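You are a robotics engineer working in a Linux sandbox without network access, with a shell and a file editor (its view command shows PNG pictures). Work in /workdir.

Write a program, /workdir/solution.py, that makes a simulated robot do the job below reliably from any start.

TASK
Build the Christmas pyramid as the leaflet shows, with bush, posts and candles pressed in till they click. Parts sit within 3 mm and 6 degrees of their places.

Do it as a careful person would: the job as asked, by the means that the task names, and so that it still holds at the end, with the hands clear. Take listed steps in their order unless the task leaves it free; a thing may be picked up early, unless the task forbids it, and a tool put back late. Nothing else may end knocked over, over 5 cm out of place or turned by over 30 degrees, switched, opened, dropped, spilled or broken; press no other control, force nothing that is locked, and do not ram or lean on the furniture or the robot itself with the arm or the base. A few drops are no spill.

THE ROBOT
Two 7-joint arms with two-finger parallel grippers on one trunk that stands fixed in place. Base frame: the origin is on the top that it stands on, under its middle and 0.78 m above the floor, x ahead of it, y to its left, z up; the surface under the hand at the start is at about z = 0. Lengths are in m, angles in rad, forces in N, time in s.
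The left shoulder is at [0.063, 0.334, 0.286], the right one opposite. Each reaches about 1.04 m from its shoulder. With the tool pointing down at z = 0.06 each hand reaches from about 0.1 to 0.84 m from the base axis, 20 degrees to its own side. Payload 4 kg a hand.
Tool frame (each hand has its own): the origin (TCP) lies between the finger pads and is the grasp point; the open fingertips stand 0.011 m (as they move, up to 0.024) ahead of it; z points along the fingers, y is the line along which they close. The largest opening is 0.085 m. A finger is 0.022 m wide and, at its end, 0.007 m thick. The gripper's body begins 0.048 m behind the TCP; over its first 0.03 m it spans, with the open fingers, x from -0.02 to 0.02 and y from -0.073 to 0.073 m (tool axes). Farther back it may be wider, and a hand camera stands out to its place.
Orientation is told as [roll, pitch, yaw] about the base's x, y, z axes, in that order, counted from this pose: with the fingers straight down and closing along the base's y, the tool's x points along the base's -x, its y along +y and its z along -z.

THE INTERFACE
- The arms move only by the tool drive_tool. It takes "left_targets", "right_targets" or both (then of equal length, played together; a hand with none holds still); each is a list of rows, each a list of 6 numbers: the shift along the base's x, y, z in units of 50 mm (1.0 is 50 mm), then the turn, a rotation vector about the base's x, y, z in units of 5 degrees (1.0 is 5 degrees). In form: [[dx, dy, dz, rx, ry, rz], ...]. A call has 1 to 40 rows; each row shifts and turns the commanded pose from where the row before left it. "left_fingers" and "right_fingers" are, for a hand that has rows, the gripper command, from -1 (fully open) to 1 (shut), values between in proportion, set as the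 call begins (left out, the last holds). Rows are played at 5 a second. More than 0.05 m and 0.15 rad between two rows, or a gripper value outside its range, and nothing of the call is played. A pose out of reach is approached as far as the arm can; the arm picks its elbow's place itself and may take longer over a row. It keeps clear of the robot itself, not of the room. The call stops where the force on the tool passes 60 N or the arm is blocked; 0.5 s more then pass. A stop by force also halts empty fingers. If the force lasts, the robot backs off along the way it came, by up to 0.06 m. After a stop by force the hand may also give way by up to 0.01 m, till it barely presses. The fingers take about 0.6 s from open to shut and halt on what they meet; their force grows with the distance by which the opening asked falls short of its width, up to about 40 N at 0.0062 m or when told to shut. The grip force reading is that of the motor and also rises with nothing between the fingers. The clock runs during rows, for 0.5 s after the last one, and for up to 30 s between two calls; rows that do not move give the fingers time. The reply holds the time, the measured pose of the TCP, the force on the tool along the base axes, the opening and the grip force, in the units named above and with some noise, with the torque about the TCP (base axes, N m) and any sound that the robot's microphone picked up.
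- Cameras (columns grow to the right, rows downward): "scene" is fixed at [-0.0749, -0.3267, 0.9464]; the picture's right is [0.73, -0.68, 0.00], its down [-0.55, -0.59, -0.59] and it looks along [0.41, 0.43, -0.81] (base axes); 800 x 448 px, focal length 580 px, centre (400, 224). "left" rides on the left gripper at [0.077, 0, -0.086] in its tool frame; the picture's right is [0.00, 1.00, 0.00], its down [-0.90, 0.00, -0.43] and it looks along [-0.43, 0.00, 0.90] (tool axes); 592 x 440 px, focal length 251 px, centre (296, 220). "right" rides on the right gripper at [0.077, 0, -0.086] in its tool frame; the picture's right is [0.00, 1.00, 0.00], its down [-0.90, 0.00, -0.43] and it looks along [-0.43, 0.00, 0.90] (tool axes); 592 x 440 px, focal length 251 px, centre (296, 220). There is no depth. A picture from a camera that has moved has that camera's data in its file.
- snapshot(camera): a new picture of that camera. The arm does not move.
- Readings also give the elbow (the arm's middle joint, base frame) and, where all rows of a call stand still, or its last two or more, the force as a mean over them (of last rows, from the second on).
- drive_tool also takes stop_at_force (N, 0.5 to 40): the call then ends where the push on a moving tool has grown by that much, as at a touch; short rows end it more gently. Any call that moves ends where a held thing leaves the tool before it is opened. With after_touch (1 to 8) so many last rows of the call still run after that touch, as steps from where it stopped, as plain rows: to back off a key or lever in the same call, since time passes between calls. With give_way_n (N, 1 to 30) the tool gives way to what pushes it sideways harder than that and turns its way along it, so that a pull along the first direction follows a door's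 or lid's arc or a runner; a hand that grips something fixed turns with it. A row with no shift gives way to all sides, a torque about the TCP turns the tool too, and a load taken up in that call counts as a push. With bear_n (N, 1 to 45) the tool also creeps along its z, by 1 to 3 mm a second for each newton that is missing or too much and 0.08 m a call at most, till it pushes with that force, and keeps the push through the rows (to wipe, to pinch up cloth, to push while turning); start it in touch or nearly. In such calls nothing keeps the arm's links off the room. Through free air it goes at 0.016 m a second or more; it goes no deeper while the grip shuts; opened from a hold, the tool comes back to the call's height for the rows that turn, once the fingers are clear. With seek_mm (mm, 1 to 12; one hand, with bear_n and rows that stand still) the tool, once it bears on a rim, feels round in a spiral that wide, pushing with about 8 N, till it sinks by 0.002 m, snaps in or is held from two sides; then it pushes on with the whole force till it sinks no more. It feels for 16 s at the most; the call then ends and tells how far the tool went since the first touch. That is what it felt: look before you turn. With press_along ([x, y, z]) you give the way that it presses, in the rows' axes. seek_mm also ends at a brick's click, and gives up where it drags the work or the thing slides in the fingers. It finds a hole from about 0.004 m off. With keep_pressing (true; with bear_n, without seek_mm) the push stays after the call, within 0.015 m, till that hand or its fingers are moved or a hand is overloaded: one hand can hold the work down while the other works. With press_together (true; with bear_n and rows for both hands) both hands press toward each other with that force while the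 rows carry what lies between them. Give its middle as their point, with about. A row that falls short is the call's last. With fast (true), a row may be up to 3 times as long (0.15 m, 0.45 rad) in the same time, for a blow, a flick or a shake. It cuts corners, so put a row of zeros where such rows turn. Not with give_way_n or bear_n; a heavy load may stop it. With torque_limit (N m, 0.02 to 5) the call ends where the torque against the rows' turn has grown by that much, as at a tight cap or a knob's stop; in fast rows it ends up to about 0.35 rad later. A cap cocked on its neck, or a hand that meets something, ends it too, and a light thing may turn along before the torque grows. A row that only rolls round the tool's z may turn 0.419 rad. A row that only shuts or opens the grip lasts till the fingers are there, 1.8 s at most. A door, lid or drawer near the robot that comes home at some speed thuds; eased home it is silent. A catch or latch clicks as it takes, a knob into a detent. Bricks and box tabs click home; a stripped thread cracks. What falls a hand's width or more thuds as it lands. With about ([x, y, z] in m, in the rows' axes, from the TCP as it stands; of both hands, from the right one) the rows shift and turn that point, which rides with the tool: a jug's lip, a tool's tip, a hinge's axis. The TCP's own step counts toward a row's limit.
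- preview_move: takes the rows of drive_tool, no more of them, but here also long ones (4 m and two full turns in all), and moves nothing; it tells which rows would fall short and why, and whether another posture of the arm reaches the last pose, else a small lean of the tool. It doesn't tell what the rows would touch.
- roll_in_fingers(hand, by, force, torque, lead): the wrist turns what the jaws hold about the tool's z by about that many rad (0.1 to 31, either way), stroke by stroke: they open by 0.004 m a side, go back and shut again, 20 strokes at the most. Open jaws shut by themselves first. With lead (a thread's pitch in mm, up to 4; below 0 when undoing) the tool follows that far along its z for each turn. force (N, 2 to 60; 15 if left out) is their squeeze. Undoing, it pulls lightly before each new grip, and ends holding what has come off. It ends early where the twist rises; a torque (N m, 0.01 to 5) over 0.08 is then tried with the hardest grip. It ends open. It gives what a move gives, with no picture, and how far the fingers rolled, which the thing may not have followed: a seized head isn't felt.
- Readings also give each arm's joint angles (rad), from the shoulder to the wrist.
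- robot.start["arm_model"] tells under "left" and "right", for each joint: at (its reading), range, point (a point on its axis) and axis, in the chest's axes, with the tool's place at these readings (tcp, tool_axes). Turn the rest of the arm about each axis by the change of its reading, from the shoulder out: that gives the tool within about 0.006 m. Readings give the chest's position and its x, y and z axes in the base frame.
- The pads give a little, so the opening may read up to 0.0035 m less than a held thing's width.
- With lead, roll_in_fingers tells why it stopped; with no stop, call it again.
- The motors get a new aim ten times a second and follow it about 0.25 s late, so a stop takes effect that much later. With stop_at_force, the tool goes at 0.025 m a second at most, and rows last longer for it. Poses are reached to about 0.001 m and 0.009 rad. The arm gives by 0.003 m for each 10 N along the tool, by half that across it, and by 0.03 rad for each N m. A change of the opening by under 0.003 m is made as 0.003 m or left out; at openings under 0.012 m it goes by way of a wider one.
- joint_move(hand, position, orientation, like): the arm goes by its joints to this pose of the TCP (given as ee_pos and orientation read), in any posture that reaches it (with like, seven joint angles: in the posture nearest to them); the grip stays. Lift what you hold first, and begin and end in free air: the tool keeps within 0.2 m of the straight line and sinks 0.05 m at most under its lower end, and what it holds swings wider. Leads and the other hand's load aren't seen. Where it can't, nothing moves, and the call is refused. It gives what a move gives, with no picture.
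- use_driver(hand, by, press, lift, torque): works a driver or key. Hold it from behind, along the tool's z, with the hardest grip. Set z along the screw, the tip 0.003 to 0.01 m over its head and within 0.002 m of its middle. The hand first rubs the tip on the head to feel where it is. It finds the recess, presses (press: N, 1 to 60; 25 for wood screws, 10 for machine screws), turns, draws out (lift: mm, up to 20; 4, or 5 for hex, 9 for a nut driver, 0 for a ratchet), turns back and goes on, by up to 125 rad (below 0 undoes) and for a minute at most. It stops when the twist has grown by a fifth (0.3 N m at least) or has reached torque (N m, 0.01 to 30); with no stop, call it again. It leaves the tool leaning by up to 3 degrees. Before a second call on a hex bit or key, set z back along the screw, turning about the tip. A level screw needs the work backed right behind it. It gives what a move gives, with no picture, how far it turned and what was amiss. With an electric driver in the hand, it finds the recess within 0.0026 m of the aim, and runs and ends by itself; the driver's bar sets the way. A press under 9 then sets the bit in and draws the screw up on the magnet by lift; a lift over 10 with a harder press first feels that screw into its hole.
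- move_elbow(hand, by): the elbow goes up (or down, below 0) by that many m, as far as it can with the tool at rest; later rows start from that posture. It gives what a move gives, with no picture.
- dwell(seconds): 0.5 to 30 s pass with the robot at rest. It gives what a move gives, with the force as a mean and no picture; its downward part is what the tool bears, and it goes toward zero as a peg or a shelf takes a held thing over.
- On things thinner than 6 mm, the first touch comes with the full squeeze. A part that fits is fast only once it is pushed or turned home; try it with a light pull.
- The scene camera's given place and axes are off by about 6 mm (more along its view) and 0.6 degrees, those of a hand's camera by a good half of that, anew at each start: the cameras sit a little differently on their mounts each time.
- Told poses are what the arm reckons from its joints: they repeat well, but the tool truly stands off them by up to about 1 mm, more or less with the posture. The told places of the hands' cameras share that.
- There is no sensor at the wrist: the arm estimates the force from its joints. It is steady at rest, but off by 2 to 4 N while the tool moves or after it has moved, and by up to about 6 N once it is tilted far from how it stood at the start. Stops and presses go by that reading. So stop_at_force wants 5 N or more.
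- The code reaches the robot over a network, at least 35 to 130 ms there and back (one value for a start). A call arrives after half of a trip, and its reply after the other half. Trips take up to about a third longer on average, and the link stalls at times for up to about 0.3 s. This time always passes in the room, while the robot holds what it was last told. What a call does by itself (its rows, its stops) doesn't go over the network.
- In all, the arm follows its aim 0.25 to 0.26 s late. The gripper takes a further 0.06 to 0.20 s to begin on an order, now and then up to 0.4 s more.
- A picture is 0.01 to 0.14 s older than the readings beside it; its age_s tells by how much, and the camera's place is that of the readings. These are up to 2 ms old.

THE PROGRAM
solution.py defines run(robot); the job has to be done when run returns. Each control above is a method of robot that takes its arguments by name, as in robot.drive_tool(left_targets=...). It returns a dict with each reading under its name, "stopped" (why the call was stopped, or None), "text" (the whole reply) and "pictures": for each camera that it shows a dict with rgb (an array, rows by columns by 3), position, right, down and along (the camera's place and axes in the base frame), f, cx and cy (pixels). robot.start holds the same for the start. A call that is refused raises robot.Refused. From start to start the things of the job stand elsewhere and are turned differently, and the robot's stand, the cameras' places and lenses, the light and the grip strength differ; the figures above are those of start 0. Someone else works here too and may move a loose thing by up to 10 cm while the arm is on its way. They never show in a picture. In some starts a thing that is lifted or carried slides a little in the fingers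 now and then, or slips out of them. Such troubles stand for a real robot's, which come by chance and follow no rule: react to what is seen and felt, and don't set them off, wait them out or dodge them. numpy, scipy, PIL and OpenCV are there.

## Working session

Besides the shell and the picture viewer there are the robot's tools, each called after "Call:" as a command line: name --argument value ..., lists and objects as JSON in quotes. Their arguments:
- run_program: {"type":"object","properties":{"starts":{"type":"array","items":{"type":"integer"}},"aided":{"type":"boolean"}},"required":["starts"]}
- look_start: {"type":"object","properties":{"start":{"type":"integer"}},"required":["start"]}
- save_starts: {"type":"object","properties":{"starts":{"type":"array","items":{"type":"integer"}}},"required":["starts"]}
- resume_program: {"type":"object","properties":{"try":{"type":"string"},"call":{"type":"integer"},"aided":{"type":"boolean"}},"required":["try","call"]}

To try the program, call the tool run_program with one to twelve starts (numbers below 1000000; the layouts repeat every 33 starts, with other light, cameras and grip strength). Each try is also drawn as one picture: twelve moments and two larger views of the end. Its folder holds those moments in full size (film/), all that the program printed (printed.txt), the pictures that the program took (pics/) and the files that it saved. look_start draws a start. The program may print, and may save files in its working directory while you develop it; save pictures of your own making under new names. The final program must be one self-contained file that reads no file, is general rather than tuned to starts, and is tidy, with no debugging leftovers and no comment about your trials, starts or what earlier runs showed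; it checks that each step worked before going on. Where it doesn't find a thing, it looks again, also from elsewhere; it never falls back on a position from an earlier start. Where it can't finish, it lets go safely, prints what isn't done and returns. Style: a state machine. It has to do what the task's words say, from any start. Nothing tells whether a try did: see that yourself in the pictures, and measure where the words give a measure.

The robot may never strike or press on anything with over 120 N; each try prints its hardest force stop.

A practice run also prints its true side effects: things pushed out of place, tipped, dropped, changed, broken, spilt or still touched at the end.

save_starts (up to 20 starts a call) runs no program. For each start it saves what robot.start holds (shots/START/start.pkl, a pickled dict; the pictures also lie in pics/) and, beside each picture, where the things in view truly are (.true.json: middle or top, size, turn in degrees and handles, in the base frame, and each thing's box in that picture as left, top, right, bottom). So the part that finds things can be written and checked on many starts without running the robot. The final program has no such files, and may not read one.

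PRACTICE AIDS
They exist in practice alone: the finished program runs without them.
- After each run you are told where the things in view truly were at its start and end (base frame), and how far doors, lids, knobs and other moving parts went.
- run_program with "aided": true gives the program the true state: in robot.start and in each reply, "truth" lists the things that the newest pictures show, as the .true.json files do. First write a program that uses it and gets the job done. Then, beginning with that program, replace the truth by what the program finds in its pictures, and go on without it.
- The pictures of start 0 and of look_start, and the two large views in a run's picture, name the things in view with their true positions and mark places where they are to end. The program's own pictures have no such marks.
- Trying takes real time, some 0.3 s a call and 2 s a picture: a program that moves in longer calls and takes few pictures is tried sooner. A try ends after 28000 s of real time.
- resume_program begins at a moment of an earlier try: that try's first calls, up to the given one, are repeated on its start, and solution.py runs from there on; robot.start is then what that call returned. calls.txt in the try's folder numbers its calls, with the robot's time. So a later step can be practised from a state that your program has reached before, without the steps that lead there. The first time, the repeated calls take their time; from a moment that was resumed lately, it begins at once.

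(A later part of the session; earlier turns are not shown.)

```bash
cd /workdir; cat src/30_shapes.py src/40_parts.py src/45_gripper.py
```

```text
# ---------------------------------------------------------------- solids

SIDES = 16


def circle(count):
    angle = np.arange(count) * 2 * math.pi / count
    return np.stack([np.cos(angle), np.sin(angle), 0 * angle], 1)


def steps(length, spacing):
    count = max(1, round(length / spacing))
    return (np.arange(count) + 0.5) / count


class Round:
    """A cylinder or cone along z, perhaps bored; sizes in mm."""

    def __init__(self, paint, z0, z1, r0, r1=None, bore=0.0, at=(0, 0), rims=(True, True)):
        self.paint, self.rims = paint, rims
        self.z0, self.z1, self.r0, self.bore = z0 * MM, z1 * MM, r0 * MM, bore * MM
        self.r1 = self.r0 if r1 is None else r1 * MM
        self.at = np.array([at[0], at[1], 0.0]) * MM
        self.slope = (self.r0 - self.r1) / (self.z1 - self.z0)

    def planes(self):
        side = circle(SIDES) + self.slope * Z
        reach = side @ self.at + self.r0 * math.cos(math.pi / SIDES) + self.slope * self.z0
        norm = math.hypot(1, self.slope)
        return np.r_[side / norm, [Z, -Z]], np.r_[reach / norm, self.z1, -self.z0]

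    def edges(self, spacing):
        """Rows of point, tangent and the normals of the two faces that meet there."""
        for z, radius, face, drawn in ((self.z0, self.r0, -Z, self.rims[0]), (self.z1, self.r1, Z, self.rims[1])):
            for r, bored in ((radius, False), (self.bore, True)):
                if drawn and r > 1.2 * MM:
                    out = circle(int(np.clip(2 * math.pi * r / spacing, 10, 90)))
                    flat = np.tile(face, (len(out), 1))
                    yield np.stack([self.at + z * Z + r * out, np.cross(Z, out), flat,
                                    flat if bored else unit(out + self.slope * Z)], 1)

    def flanks(self, spacing):
        """Rows of axis point, radius and slope, from which the outline is found for any eye."""
        share = steps(self.z1 - self.z0, spacing)
        return np.c_[self.at + np.outer(self.z0 + share * (self.z1 - self.z0), Z),
                     self.r0 + share * (self.r1 - self.r0), np.full(len(share), self.slope)]

    def skin(self, spacing):
        levels = np.linspace(0, 1, 2 + int((self.z1 - self.z0) / spacing))
        rings = [(self.z0 + s * (self.z1 - self.z0), self.r0 + s * (self.r1 - self.r0)) for s in levels]
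        rings += [(self.z1, r) for r in np.arange(self.r1 - spacing, self.bore, -spacing)]
        return np.concatenate([self.at + z * Z + r * circle(6 + int(2 * math.pi * r / spacing)) for z, r in rings])


class Prism:
    """A convex outline (counterclockwise) drawn up along the z of a frame; sizes in mm."""

    def __init__(self, paint, outline, z0, z1, frame=None, hole=None):
        self.paint, self.z0, self.z1 = paint, z0 * MM, z1 * MM
        self.frame = np.eye(4) if frame is None else frame
        self.outline = np.c_[np.array(outline) * MM, np.zeros(len(outline))]
        self.hole = None if hole is None else np.c_[np.array(hole) * MM, np.zeros(len(hole))]
        self.out = np.cross(unit(np.roll(self.outline, -1, 0) - self.outline), Z)

    def planes(self):
        normals = np.r_[self.out, [Z, -Z]] @ self.frame[:3, :3].T
        return normals, np.r_[(self.out * self.outline).sum(1), self.z1, -self.z0] + normals @ self.frame[:3, 3]

    def edges(self, spacing):
        lines = []
        for i, (a, b) in enumerate(zip(self.outline, np.roll(self.outline, -1, 0))):
            lines += [(a + self.z0 * Z, b + self.z0 * Z, -Z, self.out[i]),
                      (a + self.z1 * Z, b + self.z1 * Z, Z, self.out[i])]
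            if self.z1 - self.z0 > 4 * MM:
                lines.append((a + self.z0 * Z, a + self.z1 * Z, self.out[i - 1], self.out[i]))
        if self.hole is not None:
            lines += [(a + self.z1 * Z, b + self.z1 * Z, Z, Z) for a, b in zip(self.hole, np.roll(self.hole, -1, 0))]
        for a, b, n1, n2 in lines:
            points = carry(self.frame, a + np.outer(steps(np.linalg.norm(b - a), spacing), b - a))
            rest = np.array([unit(b - a), n1, n2]) @ self.frame[:3, :3].T
            yield np.concatenate([points[:, None], np.tile(rest, (len(points), 1, 1))], 1)

    def flanks(self, spacing):
        return np.zeros((0, 5))

    def skin(self, spacing):
        middle = self.outline.mean(0)
        rim = np.concatenate([np.linspace(a, b, 1 + int(np.linalg.norm(b - a) / spacing), endpoint=False)
                              for a, b in zip(self.outline, np.roll(self.outline, -1, 0))])
        levels = np.linspace(self.z0, self.z1, 2 + int((self.z1 - self.z0) / spacing))
        inner = middle + (rim[::2] - middle) * 0.4 + self.z1 * Z
        return carry(self.frame, np.concatenate([rim + z * Z for z in levels] + [inner]))


def turned(paint, profile):
    """The smooth run of cones through these heights and radii."""
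    return [Round(paint, z0, z1, r0, r1, rims=(False, False)) for (z0, r0), (z1, r1) in itertools.pairwise(profile)]


def rect(x0, x1, y0, y1):
    return [(x0, y0), (x1, y0), (x1, y1), (x0, y1)]


class Shape:
    """A rigid thing made of convex solids."""

    def __init__(self, solids, spacing=2.0, paint=None):
        self.solids, spacing = solids, spacing * MM
        edges = [(e, s.paint) for s in solids for e in s.edges(spacing)]
        flanks = [(s.flanks(spacing), s.paint) for s in solids]
        self.edges = np.concatenate([e for e, _ in edges])
        self.flanks = np.concatenate([f for f, _ in flanks])
        self.paints = np.array([p for rows, p in edges + flanks + flanks for _ in rows])
        self.palette, counts = np.unique(self.paints, return_counts=True)
        self.main_paint = paint or self.palette[counts.argmax()]
        planes = [s.planes() for s in solids]
        self.normals = np.concatenate([n for n, _ in planes])
        self.reaches = np.concatenate([r for _, r in planes])
        self.firsts = np.cumsum([0] + [len(r) for _, r in planes[:-1]])
        self.skin, self.sparse = (np.concatenate([s.skin(pitch) for s in solids]) for pitch in (5 * MM, 20 * MM))
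        self.middle = (self.skin.min(0) + self.skin.max(0)) / 2
        self.radius = np.linalg.norm(self.skin - self.middle, axis=1).max()

    def distance(self, points):
        """A lower bound of each point's distance from the shape; negative inside."""
        return np.maximum.reduceat(points @ self.normals.T - self.reaches, self.firsts, 1).min(1)

    def hides(self, points, eye):
        """Whether the shape stands between each point and the eye."""
        ray = eye - points
        depth = self.reaches - 0.15 * MM - points @ self.normals.T
        rate = ray @ self.normals.T
        cross = depth / np.where(abs(rate) < 1e-12, 1e-12, rate)
        enter = np.maximum.reduceat(np.where(rate < -1e-12, cross, 0), self.firsts, 1)
        leave = np.minimum.reduceat(np.where(rate < -1e-12, 1, cross), self.firsts, 1)
        return (np.maximum(enter, 0) < np.minimum(leave, 1)).any(1)

    def contour(self, eye):
        """Edge points that an eye sees, with tangents, outward directions (zero on creases) and paints."""
        point, tangent, n1, n2 = self.edges.transpose(1, 0, 2)
        front1, front2 = ((eye - point) * n1).sum(1) > 0, ((eye - point) * n2).sum(1) > 0
        points, tangents, seen = [point], [tangent], [front1 | front2]
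        outward = [(n1 + n2) * (front1 != front2)[:, None]]
        axis, radius, slope = self.flanks[:, :3], self.flanks[:, 3], self.flanks[:, 4]
        look = eye - axis
        cosine = (radius - slope * look[:, 2]) / np.maximum(np.hypot(look[:, 0], look[:, 1]), 1e-9)
        for side in (-1, 1):
            angle = np.arctan2(look[:, 1], look[:, 0]) + side * np.arccos(np.clip(cosine, -1, 1))
            out = np.stack([np.cos(angle), np.sin(angle), 0 * angle], 1)
            points.append(axis + radius[:, None] * out)
            tangents.append(unit(Z - slope[:, None] * out))
            outward.append(out + slope[:, None] * Z)
            seen.append(abs(cosine) < 1)
        points, keep = np.concatenate(points), np.flatnonzero(np.concatenate(seen))
        keep = keep[~self.hides(points[keep], eye)]
        return points[keep], np.concatenate(tangents)[keep], np.concatenate(outward)[keep], self.paints[keep]


def middles(bodies):
    """The middles of some bodies; a body is a shape with its pose."""
    return np.array([place[:3, :3] @ shape.middle + place[:3, 3] for shape, place in bodies]).reshape(-1, 3)

# ---------------------------------------------------------------- the kit (sizes in mm, origin under the middle)

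MAT_TOP = 9 * MM
POST_SOCKETS = [(0, 68), (0, -68)]
CANDLE_CUPS = [(69.4, 54.2), (69.4, -54.2), (-69.4, 54.2), (-69.4, -54.2)]
SPRUCE_RINGS = [tuple(36 * c[:2]) for c in circle(3)]
VANE_SOCKETS = [pose(20 * MM * c, turn(Z * k * 60 * DEG)) for k, c in enumerate(circle(6))]
BLADE_FRAME = pose((0, 0, 19.3 * MM), turn(X * 30 * DEG))
BLADE = [(29.8, 11.2), (88, 21.2), (93.7, 19.7), (98, 15.7), (100, 10.5)]


def end_for_end(length):
    return pose(length * MM * Z, turn(X * math.pi))


@dataclass(eq=False)
class Kind:
    name: str
    shape: Shape
    count: int
    folds: int                  # turns about z that look alike; 0 for a round thing
    rests: tuple = ((0, 0),)    # roll and pitch in degrees at which it can lie on a level top
    spares: tuple = ((0, 0),)   # those at which it is set down to be gripped anew
    tips: tuple = ()            # those from which it falls the right way up
    flip: np.ndarray = None     # the half turn after which it looks much the same

    def turns(self, round_steps=24):
        count = self.folds or round_steps
        return [pose(rotation=turn(Z * k * 2 * math.pi / count)) for k in range(count)]


FOOT = Kind("foot", Shape(
    [Round("brass", 0, 5.7, 110, rims=(False, True)), Round("dark", 5.7, 20, 108, 105, rims=(False, True)),
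     Round("dark", 20, 28, 14.5, bore=10.1)]
    + [Round("wood", 20, 30, 11.6, bore=4.9, at=at) for at in POST_SOCKETS]
    + [Round("brass", 20, 31, 9.6, bore=6.9, at=at) for at in CANDLE_CUPS]
    + [Round("brass", 20, 22, 11.5, 16.5, at=at, rims=(False, True)) for at in CANDLE_CUPS], 2.5, "dark"), 1, 2)
BUSH = Kind("bush", Shape([Round("brass", 0, 3, 9.9, rims=(True, False)),
                           Round("brass", 3, 23, 9.9, bore=3.8, rims=(False, True))], 1.5),
            1, 0, rests=((0, 0), (0, 90)), spares=((0, 0), (0, 90)), tips=((0, 20),), flip=end_for_end(23))
SPINDLE = Kind("spindle", Shape([Round("steel", 0, 152.5, 3.65), Round("steel", 22, 25, 9),
                                 Round("steel", 152.5, 176, 2.4)], 1.5),
               1, 0, rests=((0, 0), (0, 92.5)), spares=((0, 92.5),))
TURNTABLE = Kind("turntable", Shape(
    [Round("white", 0, 6, 52), Round("wood", 6, 28, 10, bore=3.9)]
    + [Round("wood", 6, 12, 12.5, bore=9.2, at=at) for at in SPRUCE_RINGS], 2, "white"), 1, 3)
SPRUCE = Kind("spruce", Shape([Round("dark", 0, 13, 8.4), Round("green", 13, 26, 12.6, 8.3),
                               Round("green", 26, 39, 11.2, 5.6), Round("green", 39, 58, 8.3, 0.6)], 1.5),
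              3, 0, rests=((0, 0), (0, 97)), spares=((0, 0), (0, 97)))
POST = Kind("post", Shape(
    [Round("wood", 0, 10, 4.6), Round("wood", 10, 12.8, 8.35, rims=(True, False)), Round("red", 12.8, 16.3, 8.6)]
    + turned("wood", [(16.3, 8.35), (23.5, 6.5), (31, 8.2), (50, 7.4), (92, 7.4), (111.5, 8.1), (117, 6.5), (124.9, 8.35)])
    + [Round("red", 124.9, 128.4, 8.6), Round("wood", 128.4, 131.6, 8.35, rims=(False, True)),
       Round("wood", 131.6, 147, 3.2)]),
    2, 0, rests=((0, 0), (0, 90)), spares=((0, 90),), flip=end_for_end(141.2))
BEAM = Kind("beam", Shape([Prism("dark", rect(-85, 85, -13, 13), 0, 11)]
                          + [Round("dark", 10, 11, r, at=(x, 0), rims=(False, True))
                             for x, r in ((-68, 3.8), (0, 4.5), (68, 3.8))]),
            1, 2, rests=((0, 0), (90, 0)), tips=((45, 0), (-45, 0)))
CANDLE = Kind("candle", Shape([Round("red", 0, 62.5, 6.8), Round("red", 62.5, 70, 6.8, 2, rims=(False, False))], 1.5),
              4, 0, rests=((0, 0), (0, 90)), spares=((0, 0), (0, 90)), flip=end_for_end(68))
HUB = Kind("hub", Shape(
    [Round("red", 0, 6, 29), Round("red", 6, 36, 8.6, bore=3.0)]
    + [Prism("red", rect(-7.4, 7.4, -6.4, 6.4), 6, 18, frame, rect(-5.3, 5.3, -4.25, 4.25)) for frame in VANE_SOCKETS],
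    1.5), 1, 6, rests=((0, 0), (0, 92), (0, 137)), tips=((0, 25), (0, 45)))
VANE = Kind("vane", Shape(
    [Prism("wood", rect(-5, 5, -3.9, 3.9), 0, 13), Prism("wood", rect(-5, 35.7, -3.95, 3.95), 13, 24.1),
     Prism("wood", [(x, -y) for x, y in BLADE] + BLADE[::-1], -0.7, 0.7, BLADE_FRAME)],
    1.5), 6, 1, rests=((0, 2.5), (-32, 11), (-50, 4), (-68, 0), (-87, -8), (150, 0)), spares=((-32, 11),),
    tips=((-15, 60), (-15, -60), (-15, 76)), flip=BLADE_FRAME @ end_for_end(0) @ inverse(BLADE_FRAME))
VANE_HOLDER = Kind("vane holder", Shape([Prism("wood", rect(-8.2, 8.2, -7.4, 7.4), 0, 12, None, rect(-5.2, 5.2, -4.2, 4.2))],
                                        1.5), 6, 2)
STANDS = {kind: Shape([Round("wood", 0, height, radius)])
          for kind, height, radius in ((SPINDLE, 16, 12), (POST, 9, 12), (CANDLE, 7, 11.6))}


@functools.cache
def stood(kind):
    """A slim part together with the stand that it comes in."""
    return Kind(kind.name, Shape(kind.shape.solids + STANDS[kind].solids, 2, kind.shape.main_paint), kind.count, 0)

# ---------------------------------------------------------------- the hand (tool frame)

LENS = pose((0.0768, 0.0, -0.0858), np.array([[0, -0.9026, -0.4305], [1, 0, 0], [0, -0.4305, 0.9026]]))
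WIDEST = 0.085
SIDEWAYS = pose(rotation=np.array([Y, Z, X]).T)


def fingertip(opening):
    """How far the fingertips stand ahead of the TCP."""
    return math.sqrt(0.0565 ** 2 - (opening / 2 - 0.005) ** 2) - 0.0322


def bar(a, b, radius):
    """The outline of a link between two pivots."""
    along = unit(np.subtract(b, a)) * radius
    side = np.array([-along[1], along[0]])
    corners = [(-1, -0.5), (-0.5, -1), (0.5, -1), (1, -0.5), (1, 0.5), (0.5, 1), (-0.5, 1), (-1, 0.5)]
    return [(b if u > 0 else a) + u * along + v * side for u, v in corners]


@functools.cache
def hand_solids(half):
    """The fingers, the body and the camera, with the pads `half` mm from the middle."""
    tip = fingertip(2 * half * MM) / MM
    bend = math.acos((half - 5) / 56.5) - math.acos(37.5 / 56.5) - 0.13
    crank = (30.6 + 31.8 * math.cos(bend), -83.1 + 31.8 * math.sin(bend))
    outer, inner = (half + 25.7, tip - 51), (half + 7.8, tip - 44.6)
    fingers = []
    for frame in (SIDEWAYS, pose(rotation=turn(Z * math.pi)) @ SIDEWAYS):
        fingers += [Prism("pad", rect(half, half + 7.5, tip - 38, tip), -11, 11, frame),
                    Prism("pad", [(half + 7, tip - 48), outer, (half + 12, tip - 24), (half + 7, tip - 18)], -8, 8, frame),
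                    Prism("pad", bar(crank, outer, 7), -13.5, 13.5, frame),
                    Prism("pad", bar((12.7, -76.6), inner, 6), -19.5, 19.5, frame)]
    body = [Prism("pad", rect(-20, 20, -38, 38), -80, -62), Prism("pad", rect(-31, 31, -40, 40), -100, -78),
            Round("pad", -145, -100, 40), Round("pad", -240, -145, 44), Round("pad", -350, -240, 60)]
    camera = [Prism("pad", rect(-22, 22, -16, 16), -27, 3, LENS), Prism("pad", rect(30, 70, -10, 10), -125, -100),
              Prism("pad", rect(-58, -25, -20, 20), -118, -74), Prism("pad", rect(25, 75, -49, 49), -168, -133)]
    return fingers, body, camera


@functools.cache
def hand_shape(half):
    return Shape(sum(hand_solids(half), []), 8)


def half_mm(opening):
    return round(min(opening, WIDEST) / (2 * MM))


@functools.cache
def jaws_shape(half):
    """The part of the hand that its own camera sees."""
    fingers, body, _ = hand_solids(half)
    return Shape(fingers + body[:2], 8)
```

```bash
cd /workdir; cat src/50_vision.py src/55_calibrate.py src/58_search.py
```

```text
# ---------------------------------------------------------------- pictures

def sample(image, points):
    """The image's values at an array of (column, row) places, interpolated."""
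    flat = np.ascontiguousarray(points, np.float32).reshape(len(points), -1, 2)
    values = cv2.remap(image, flat, None, cv2.INTER_LINEAR, borderMode=cv2.BORDER_REPLICATE)
    return values.reshape(*points.shape[:-1], *image.shape[2:])


# Ranges of log(red / green), log(green / blue) and log(brightness) for each paint.
PAINTS = {
    "mat": ((-0.10, 0.02), (0.15, 0.27), (3.3, 5.2)),
    "dark": ((0.27, 0.55), (0.12, 0.42), (3.0, 4.8)),
    "wood": ((0.17, 0.32), (0.32, 0.50), (4.2, 5.6)),
    "white": ((0.0, 0.18), (0.02, 0.20), (4.9, 5.6)),
    "steel": ((0.05, 0.22), (0.0, 0.30), (3.5, 5.6)),
    "brass": ((0.0, 0.36), (0.62, 2.0), (2.8, 5.6)),
    "green": ((-0.9, -0.28), (0.3, 0.8), (2.8, 4.8)),
    "red": ((0.62, 2.5), (0.0, 0.5), (2.8, 5.2)),
}
FOOT_TONE = (0.365, 0.27)
HEADINGS = 8


def tones(rgb):
    level = np.log(rgb + np.float32(4))
    return np.stack([level[..., 0] - level[..., 1], level[..., 1] - level[..., 2],
                     np.log(rgb.mean(-1, dtype=np.float32) + 4)], -1)


def in_sight(points, eye, bodies):
    """Which of the points no body hides from an eye."""
    seen = np.ones(len(points), bool)
    if len(points) and len(bodies):
        middle = points.mean(0)
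        reach = np.linalg.norm(points - middle, axis=1).max()
        for (shape, place), aside in zip(bodies, segment_distance(middles(bodies), eye, middle)):
            if aside < shape.radius + reach:
                back = inverse(place)
                seen[seen] = ~shape.hides(carry(back, points[seen]), carry(back, eye))
    return seen


class Mount:
    """Where a hand's camera truly sits relative to its told place, and its colour cast."""

    def __init__(self):
        self.error = np.eye(4)
        self.cast = np.zeros(3, np.float32)
        self.known = False


class View:
    """One picture of a hand's camera; `passing` are the bodies that stood about only while it was taken."""

    TINTS = np.array([[1 / 3, 1 / 3, 1 / 3], [1.3, -1.3, 0], [0.6, 0.6, -1.2]], np.float32)

    def __init__(self, picture, mount, opening, passing=()):
        self.rgb, self.mount, self.passing = np.asarray(picture["rgb"]), mount, passing
        u, _, vt = np.linalg.svd(np.array([picture["right"], picture["down"], picture["along"]]).T)
        self.told = pose(picture["position"], u @ vt)
        self.focal, self.centre = picture["f"], np.array([picture["cx"], picture["cy"]]) - 0.5
        self.tints = (32 * cv2.GaussianBlur(self.rgb.astype(np.float32), (0, 0), 0.6) @ self.TINTS.T).astype(np.int16)
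        self.free = self.clear_of_hand(opening)

    @property
    def camera(self):
        return self.told @ self.mount.error

    def clear_of_hand(self, opening):
        mask = np.ones(self.rgb.shape[:2], np.uint8)
        for solid in jaws_shape(half_mm(opening)).solids:
            seen = carry(inverse(LENS @ self.mount.error), solid.skin(8 * MM))
            seen = seen[seen[:, 2] > 0.01]
            hull = cv2.convexHull((self.centre + self.focal * seen[:, :2] / seen[:, 2:]).round().astype(np.int32))
            cv2.fillConvexPoly(mask, hull, 0)
        mask[[0, -1]] = mask[:, [0, -1]] = 0
        return cv2.erode(mask, np.ones((5, 5), np.uint8))

    def project(self, points):
        seen = carry(inverse(self.camera), points)
        depth = seen[..., 2:]
        return np.where(depth > 0.01, self.centre + self.focal * seen[..., :2] / np.maximum(depth, 0.01), -9.0)

    def lookup(self, image, pixels):
        """The nearest values of an image; its border stands for all that lies outside."""
        columns = np.clip(pixels[..., 0] + 0.5, 0, image.shape[1] - 1).astype(np.intp)
        rows = np.clip(pixels[..., 1] + 0.5, 0, image.shape[0] - 1).astype(np.intp)
        return image[rows, columns]

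    def shows(self, points):
        return self.lookup(self.free, self.project(points)) > 0

    def likeness(self, paint, rgb):
        """How well colours agree with a paint, from 0 to 1."""
        low, high = np.array(PAINTS[paint], np.float32).T
        tone = tones(rgb) - self.mount.cast
        off = np.maximum(0, np.maximum(low - tone, tone - high)) / np.float32([0.04, 0.05, 0.15])
        return np.exp(-0.5 * (off ** 2).sum(-1))

    def evidence(self, paint):
        """For each heading, a half-size map of how near an edge of that heading lies beside this paint."""
        tints = self.tints / np.float32(32)
        dx, dy = (cv2.Sobel(tints, -1, *order, scale=1 / 8) for order in ((1, 0), (0, 1)))
        xx, xy, yy = (cv2.blur(np.einsum("ijk,ijk->ij", a, b), (3, 3)) for a, b in ((dx, dx), (dx, dy), (dy, dy)))
        power = np.hypot(xx - yy, 2 * xy) * 100 / np.maximum(tints[..., 0], 25)
        painted = self.likeness(paint, cv2.blur(self.rgb, (2, 2)))
        strength = power / (power + 4.0 ** 2) * (0.15 + 0.85 * cv2.dilate(painted, np.ones((5, 5))))
        heading, maps = np.arctan2(2 * xy, xx - yy), []
        for k in range(HEADINGS):
            level = strength * np.maximum(0, np.cos(heading - k * 2 * math.pi / HEADINGS)) ** 2
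            level = cv2.GaussianBlur(cv2.dilate(level, np.ones((3, 3))), (0, 0), 1.0)
            maps.append(np.where(self.free > 0, level, 0.35)[::2, ::2])
        maps = np.pad(np.array(maps)[:, 1:-1, 1:-1], ((0, 0), (1, 1), (1, 1)), constant_values=0.35)
        return (255 * maps).astype(np.uint8)

    def contour(self, shape, place, others=()):
        """The part of a shape's contour that this picture shows, in the shape's own frame."""
        eye = self.camera[:3, 3]
        rows = shape.contour(carry(inverse(place), eye))
        points = carry(place, rows[0])
        keep = self.shows(points)
        keep[keep] = in_sight(points[keep], eye, [*others, *(body for body in self.passing if body[0] is not shape)])
        return [r[keep] for r in rows]

    def across(self, points, tangents):
        """Pixels of edge points, the edges' normals in the picture, and the pixels that a metre of edge covers."""
        pixels = self.project(points)
        along = (self.project(points + 1e-4 * tangents) - pixels) / 1e-4
        length = np.linalg.norm(along, axis=1)
        return pixels, np.c_[along[:, 1], -along[:, 0]] / np.maximum(length, 1e-9)[:, None], length

    def edges_near(self, pixels, normals, reach):
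        """Offsets and strengths (0 to 1) of the picture's edges along each normal."""
        offsets = np.arange(-reach - 1.5, reach + 1.6, 0.5)
        line = pixels[:, None] + offsets[:, None] * normals[:, None]
        side = np.c_[-normals[:, 1], normals[:, 0]][:, None]
        before, level, after = (sample(self.tints, line + k * side) / np.float32(32) for k in (-1, 0, 1))
        level = (before + level + after) / 3
        scale = np.sqrt(np.maximum(level[:, 1:-1, 0], 25) / 100)
        change = np.linalg.norm(level[:, 2:] - level[:, :-2], axis=2) / scale
        sideways = np.linalg.norm(after - before, axis=2)[:, 1:-1] / (2 * scale)
        low, top, high = change[:, :-2], change[:, 1:-1], change[:, 2:]
        peak = (top > low) & (top >= high) & (sideways[:, 1:-1] < 0.6 * top)
        exact = offsets[2:-2] + 0.25 * (high - low) / np.maximum(2 * top - low - high, 1e-6)
        return exact, np.where(peak, top ** 2 / (top ** 2 + 5.0 ** 2), 0)

    def match(self, points, tangents, slack):
        """For each edge point: its offset from the likeliest edge, a weight, and the offset's gradient in space."""
        pixels, normals, length = self.across(points, tangents)
        camera = self.camera
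        seen = carry(inverse(camera), points)
        slack *= float(np.clip(0.11 / np.median(seen[:, 2]), 1, 2.5))
        offsets, strengths = self.edges_near(pixels, normals, math.ceil(2.5 * slack))
        likely = strengths * np.exp(-0.5 * (np.minimum(abs(offsets), 50) / slack) ** 2)
        rows, best = np.arange(len(points)), likely.argmax(1)
        gradient = self.focal / seen[:, 2:] * np.c_[normals, -(normals * seen[:, :2]).sum(1) / seen[:, 2]]
        share = np.minimum(1, length * MM)
        return np.clip(offsets[rows, best], -50, 50), likely[rows, best], share, gradient @ camera[:3, :3].T


@dataclass
class Fit:
    place: np.ndarray
    score: float
    count: float


def best_fit(fits):
    return max(fits, key=lambda fit: fit.score)


def refine(shape, start, views, spread, others=(), slacks=(3, 2.5, 2, 1.5, 1.2, 1, 0.8, 0.8), axes=None, pivot=None):
    """Fits a shape's pose to the edges in the views.

    spread: how far the pose may be from the start, as three shifts and three turns along `axes`.
    """
    pivot = shape.middle if pivot is None else pivot
    frame = np.kron(np.eye(2), np.eye(3) if axes is None else axes)
    prior = frame @ np.diag(1 / np.asarray(spread, float) ** 2) @ frame.T
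    place, score, count = start, 0.0, 0.0
    for index, slack in enumerate(slacks):
        if index % 3 == 0:
            contours = [v.contour(shape, place, others) for v in views]
        centre = carry(place, pivot)
        off = np.r_[centre - carry(start, pivot), rotvec(place @ inverse(start))]
        normal, right, score, count = prior.copy(), -prior @ off, 0.0, 0.0
        for view, (points, tangents, _, _) in zip(views, contours):
            if len(points) < 6:
                continue
            points = carry(place, points)
            offset, likely, share, gradient = view.match(points, tangents @ place[:3, :3].T, slack)
            rows = np.c_[gradient, np.cross(points - centre, gradient)]
            weight = likely * share / max(1.0, share.sum() / 150)
            normal += rows.T @ (rows * weight[:, None])
            right += rows.T @ (offset * weight)
            score, count = score + likely @ share, count + share.sum()
        place = nudge(place, np.linalg.solve(normal, right), centre)
    return Fit(place, score / max(count, 10.0), count)


def calibrate(mount, views, shape, start):
    """Fits a camera's mount together with the pose of a thing on the mat that it saw from several sides."""
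    place, size = start, 12 + 6 * len(views)
    start = pose((*start[:2, 3], MAT_TOP), turn(Z * yaw_of(start)))
    spread = np.r_[[6 * MM] * 3, [0.6 * DEG] * 3, 20 * MM, 20 * MM, 0.4 * MM, 0.2 * DEG, 0.2 * DEG, 10 * DEG,
                   np.tile([0.3 * MM] * 3 + [0.0005] * 3, len(views))]
    sway = np.zeros((len(views), 6))
    for slack in (7, 6, 5, 4, 4, 3, 3, 2, 2, 1.5, 1.5, 1, 1, 1, 0.8, 0.8, 0.8):
        off = np.r_[mount.error[:3, 3], rotvec(mount.error), place[:3, 3] - start[:3, 3],
                    rotvec(place @ inverse(start)), sway.ravel()]
        normal, right = np.diag(1 / spread ** 2), -off / spread ** 2
        for i, view in enumerate(views):
            seen = nudge(place, sway[i], place[:3, 3])
            points, tangents, _, _ = view.contour(shape, seen)
            points, camera = carry(seen, points), view.camera
            offset, likely, share, gradient = view.match(points, tangents @ seen[:3, :3].T, slack)
            rows = np.zeros((len(points), size))
            rows[:, :3] = -gradient @ camera[:3, :3]
            rows[:, 3:6] = -np.cross(points - camera[:3, 3], gradient) @ camera[:3, :3]
            rows[:, 6:12] = rows[:, 12 + 6 * i:18 + 6 * i] = np.c_[gradient, np.cross(points - place[:3, 3], gradient)]
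            normal += rows.T @ (rows * (likely * share)[:, None])
            right += rows.T @ (offset * likely * share)
        step = np.linalg.solve(normal, right)
        mount.error = mount.error @ pose(step[:3], turn(step[3:6]))
        place, sway = nudge(place, step[6:12], place[:3, 3]), sway + step[12:].reshape(-1, 6)
    return place


# ---------------------------------------------------------------- finding parts

TILE = 0.048
SHIFTS = np.array([(x, y, 0) for x in np.arange(-22, 23, 4) for y in np.arange(-22, 23, 4)], np.float32) * MM


def laid(shape, rotation, spot):
    """The pose of a shape turned this way, with its middle over a spot and its lowest point on it."""
    height = (shape.skin @ rotation[2]).min()
    return pose(spot - (rotation @ shape.middle) * (1, 1, 0) - height * Z, rotation)


def rest_turn(yaw, roll, pitch):
    return turn(Z * yaw) @ turn(Y * pitch * DEG) @ turn(X * roll * DEG)


@functools.cache
def lies(kind):
    """Each way in which a part can lie at the origin, finely enough for a first match."""
    out = []
    for roll, pitch in kind.rests:
        upright = (roll, pitch) == (0, 0)
        span = 2 * math.pi / (max(kind.folds, 1) if upright else 1)
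        count = 1 if upright and not kind.folds else math.ceil(span * min(kind.shape.radius, 0.09) / (7 * MM))
        out += [laid(kind.shape, rest_turn(span * k / count, roll, pitch), np.zeros(3)) for k in range(count)]
    return np.array(out)


@functools.cache
def sketch(shape, direction):
    """A few contour points, with tangents and paints, as seen from about this direction."""
    look = unit(direction)
    points, tangents, _, paints = shape.contour(shape.middle + 0.3 * look)
    length = np.cumsum(np.linalg.norm(np.cross(tangents, look), axis=1))
    picks = np.searchsorted(length, steps(40, 1) * length[-1])
    return points[picks], tangents[picks], np.searchsorted(shape.palette, paints[picks])


def tile_scores(kind, view, maps, spot):
    """How well the picture's edges agree with each lie at each shift round a spot."""
    places, camera = lies(kind), view.camera
    turns, origins = places[:, :3, :3], places[:, :3, 3] + spot
    looks = unit(np.einsum("hji,hj->hi", turns, camera[:3, 3] - origins) - kind.shape.middle)
    points, tangents, paints = map(np.array, zip(*(sketch(kind.shape, tuple(d)) for d in (4 * looks).round())))
    seen = (points @ turns.transpose(0, 2, 1) + (origins - camera[:3, 3])[:, None]) @ camera[:3, :3]
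    along = tangents @ turns.transpose(0, 2, 1) @ camera[:3, :3]
    along = along[..., :2] - seen[..., :2] * along[..., 2:] / np.maximum(seen[..., 2:], 0.01)
    heading = (np.arctan2(along[..., 0], -along[..., 1]) * HEADINGS / math.pi).round().astype(np.int32) % HEADINGS
    x, y, z = (seen[..., k, None].astype(np.float32) + (SHIFTS @ camera[:3, k]).astype(np.float32) for k in range(3))
    scale = np.float32(view.focal / 2) / np.maximum(z, np.float32(0.01))
    height, width = maps.shape[2:]
    columns = np.clip(x * scale + np.float32(view.centre[0] / 2 + 0.5), 0, width - 1).astype(np.int32)
    rows = np.clip(y * scale + np.float32(view.centre[1] / 2 + 0.5), 0, height - 1).astype(np.int32)
    layer = ((paints * HEADINGS + heading) * height).astype(np.int32)
    return maps.take((layer[..., None] + rows) * width + columns).mean(1, dtype=np.float32) / 255


def painted(shape, place, views, others=()):
    """How well the colours on a shape's visible skin agree with its paints."""
    found = [np.zeros(0)]
    for view in views:
        points, _, outward, paints = view.contour(shape, place, others)
        rim = outward.any(1)
        pixels = view.project(carry(place, points[rim]))
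        inward = unit(pixels - view.project(carry(place, points[rim] + 1e-4 * outward[rim])))
        colours = view.lookup(view.rgb, pixels + 2 * inward)
        found += [view.likeness(paint, colours[paints[rim] == paint]) for paint in shape.palette]
    found = np.concatenate(found)
    return float(found.sum() / max(len(found), 10))


def nearest_views(views, point, count):
    return sorted((v for v in views if v.shows(point)), key=lambda v: np.linalg.norm(v.camera[:3, 3] - point))[:count]


def locate(kind, start, views, world, others=()):
    """Fits a loose part from a rough pose, either way round; it counts as lying level where that fits as well."""
    shape, spread, slacks = kind.shape, [6 * MM] * 3 + [12 * DEG] * 3, (4, 3, 3, 2, 2, 1.5, 1.2, 1, 0.8)
    fit = refine(shape, start, views, spread, others, slacks)
    if kind.flip is not None and fit.score > 0.3 and (kind is BUSH or lean_of(fit.place) > 20 * DEG):
        fit = max(fit, refine(shape, fit.place @ kind.flip, views, spread, others, slacks[2:]),
                  key=lambda fit: (fit.score - 0.25) * fit.count * (1 + 0.02 * fit.place[2, 2]))
    sunk = -world.height(shape, fit.place)
    if sunk > 1.5 * MM:
        raised = shifted(fit.place, (sunk - 0.5 * MM) * Z)
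        fit = refine(shape, raised, views, [3 * MM, 3 * MM, 0.2 * MM] + [3 * DEG] * 3, others, slacks[3:])
    if (0, 0) in kind.rests and lean_of(fit.place) < 20 * DEG:
        spot = carry(fit.place, shape.middle)
        upright = pose((*spot[:2], world.floor(spot, kind)), swing(fit.place[:3, 2], Z) @ fit.place[:3, :3])
        level = refine(shape, upright, views, [4 * MM, 4 * MM, 0.7 * MM, 0.1 * DEG, 0.1 * DEG, 6 * DEG], others, slacks[3:])
        if level.score > fit.score - 0.02:
            fit = level
    fit.score *= 0.5 + 0.5 * min(1.0, painted(shape, fit.place, views, others) / 0.7)
    return fit


def locate_in_stand(kind, stand, views, world, others):
    """Fits a slim part that may lean far in its stand."""
    pivot, spread = 4 * MM * Z, [0.7 * MM] * 3 + [3 * DEG] * 2 + [0.01 * DEG]
    leans = np.concatenate([[0 * X]] + [5 * ring * DEG * circle(6 * ring) for ring in (1, 2, 3)])
    fits = (refine(kind.shape, nudge(stand, np.r_[0, 0, 0, lean], carry(stand, pivot)), views, spread, others,
                   (3, 2, 1.5, 1), pivot=pivot) for lean in leans)
    return locate(kind, best_fit(fits).place, views, world, others)


def overlap(shape, place, other, where):
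    """Whether two shapes would stand in each other."""
    if np.linalg.norm(carry(place, shape.middle) - carry(where, other.middle)) > shape.radius + other.radius:
        return False
    points = carry(inverse(where) @ place, shape.skin[::3])
    return (other.distance(points) < 2 * MM).mean() > 0.25


def search(kind, views, box, world, others=(), count=1, known=()):
    """The best fits for a kind of part within a box (x0, x1, y0, y1) on the table, best first."""
    shape, maps, guesses = kind.shape, {}, []
    for x, y in itertools.product(np.arange(box[0] + TILE / 2, box[1] + TILE / 2, TILE),
                                  np.arange(box[2] + TILE / 2, box[3] + TILE / 2, TILE)):
        spot = np.array([x, y, np.mean([world.floor((x + dx, y + dy), kind) for dx, dy, _ in SHIFTS[::13]])])
        near = nearest_views(views, spot + 0.015 * Z, 3)
        probes = spot + np.concatenate([1.5 * SHIFTS + z * Z for z in (0.008, 0.024)])
        if not near or np.mean([v.likeness(shape.main_paint, v.lookup(v.rgb, v.project(probes))) for v in near], 0).max() < 0.6:
            continue
        for view in near:
            if view not in maps:
                maps[view] = np.array([view.evidence(paint) for paint in shape.palette])
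        scores = np.mean([tile_scores(kind, view, maps[view], spot) for view in near], 0)
        for lie in np.argsort(-scores.max(1))[:3]:
            guesses.append((scores[lie].max(), shifted(lies(kind)[lie], spot + SHIFTS[scores[lie].argmax()])))
    fits, tried = list(known), 0
    for score, place in sorted(guesses, key=lambda guess: -guess[0]):
        if score < 0.3 or tried >= 12 + 9 * count:
            break
        if not any(overlap(shape, place, *other) for other in others):
            fits.append(locate(kind, place, nearest_views(views, carry(place, shape.middle), 4), world, others))
            tried += 1
    best = []
    for fit in sorted(fits, key=lambda fit: -fit.score):
        if not any(overlap(shape, fit.place, *other) for other in [*others, *((shape, b.place) for b in best)]):
            best.append(fit)
    return best


def find_mat(views, foot):
    """The mat under the foot, as a shape and its pose."""
    cell, size = 3 * MM, 400
    grid = foot[:3, 3] + cell * np.stack(np.broadcast_arrays(*(np.ogrid[:size, :size]), size / 2), -1) - cell * size / 2
    votes, counts = np.zeros((2, size, size))
    for view in views:
        shown = view.shows(grid)
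        votes += shown * view.likeness("mat", view.lookup(view.rgb, view.project(grid)))
        counts += shown
    green = cv2.morphologyEx((votes > 0.55 * np.maximum(counts, 1)).astype(np.uint8), cv2.MORPH_OPEN, np.ones((7, 7)))
    labels, _ = ndimage.label(green | (np.linalg.norm(grid - foot[:3, 3], axis=2) < 0.14))
    points = grid[labels == labels[size // 2, size // 2]][:, :2]
    (x, y), (length, width), angle = cv2.minAreaRect((points / MM).astype(np.float32))
    slab = Shape([Prism("mat", rect(-length / 2, length / 2, -width / 2, width / 2), -20, 0)], 50)
    return slab, pose((x * MM, y * MM, MAT_TOP), turn(Z * angle * DEG))
```

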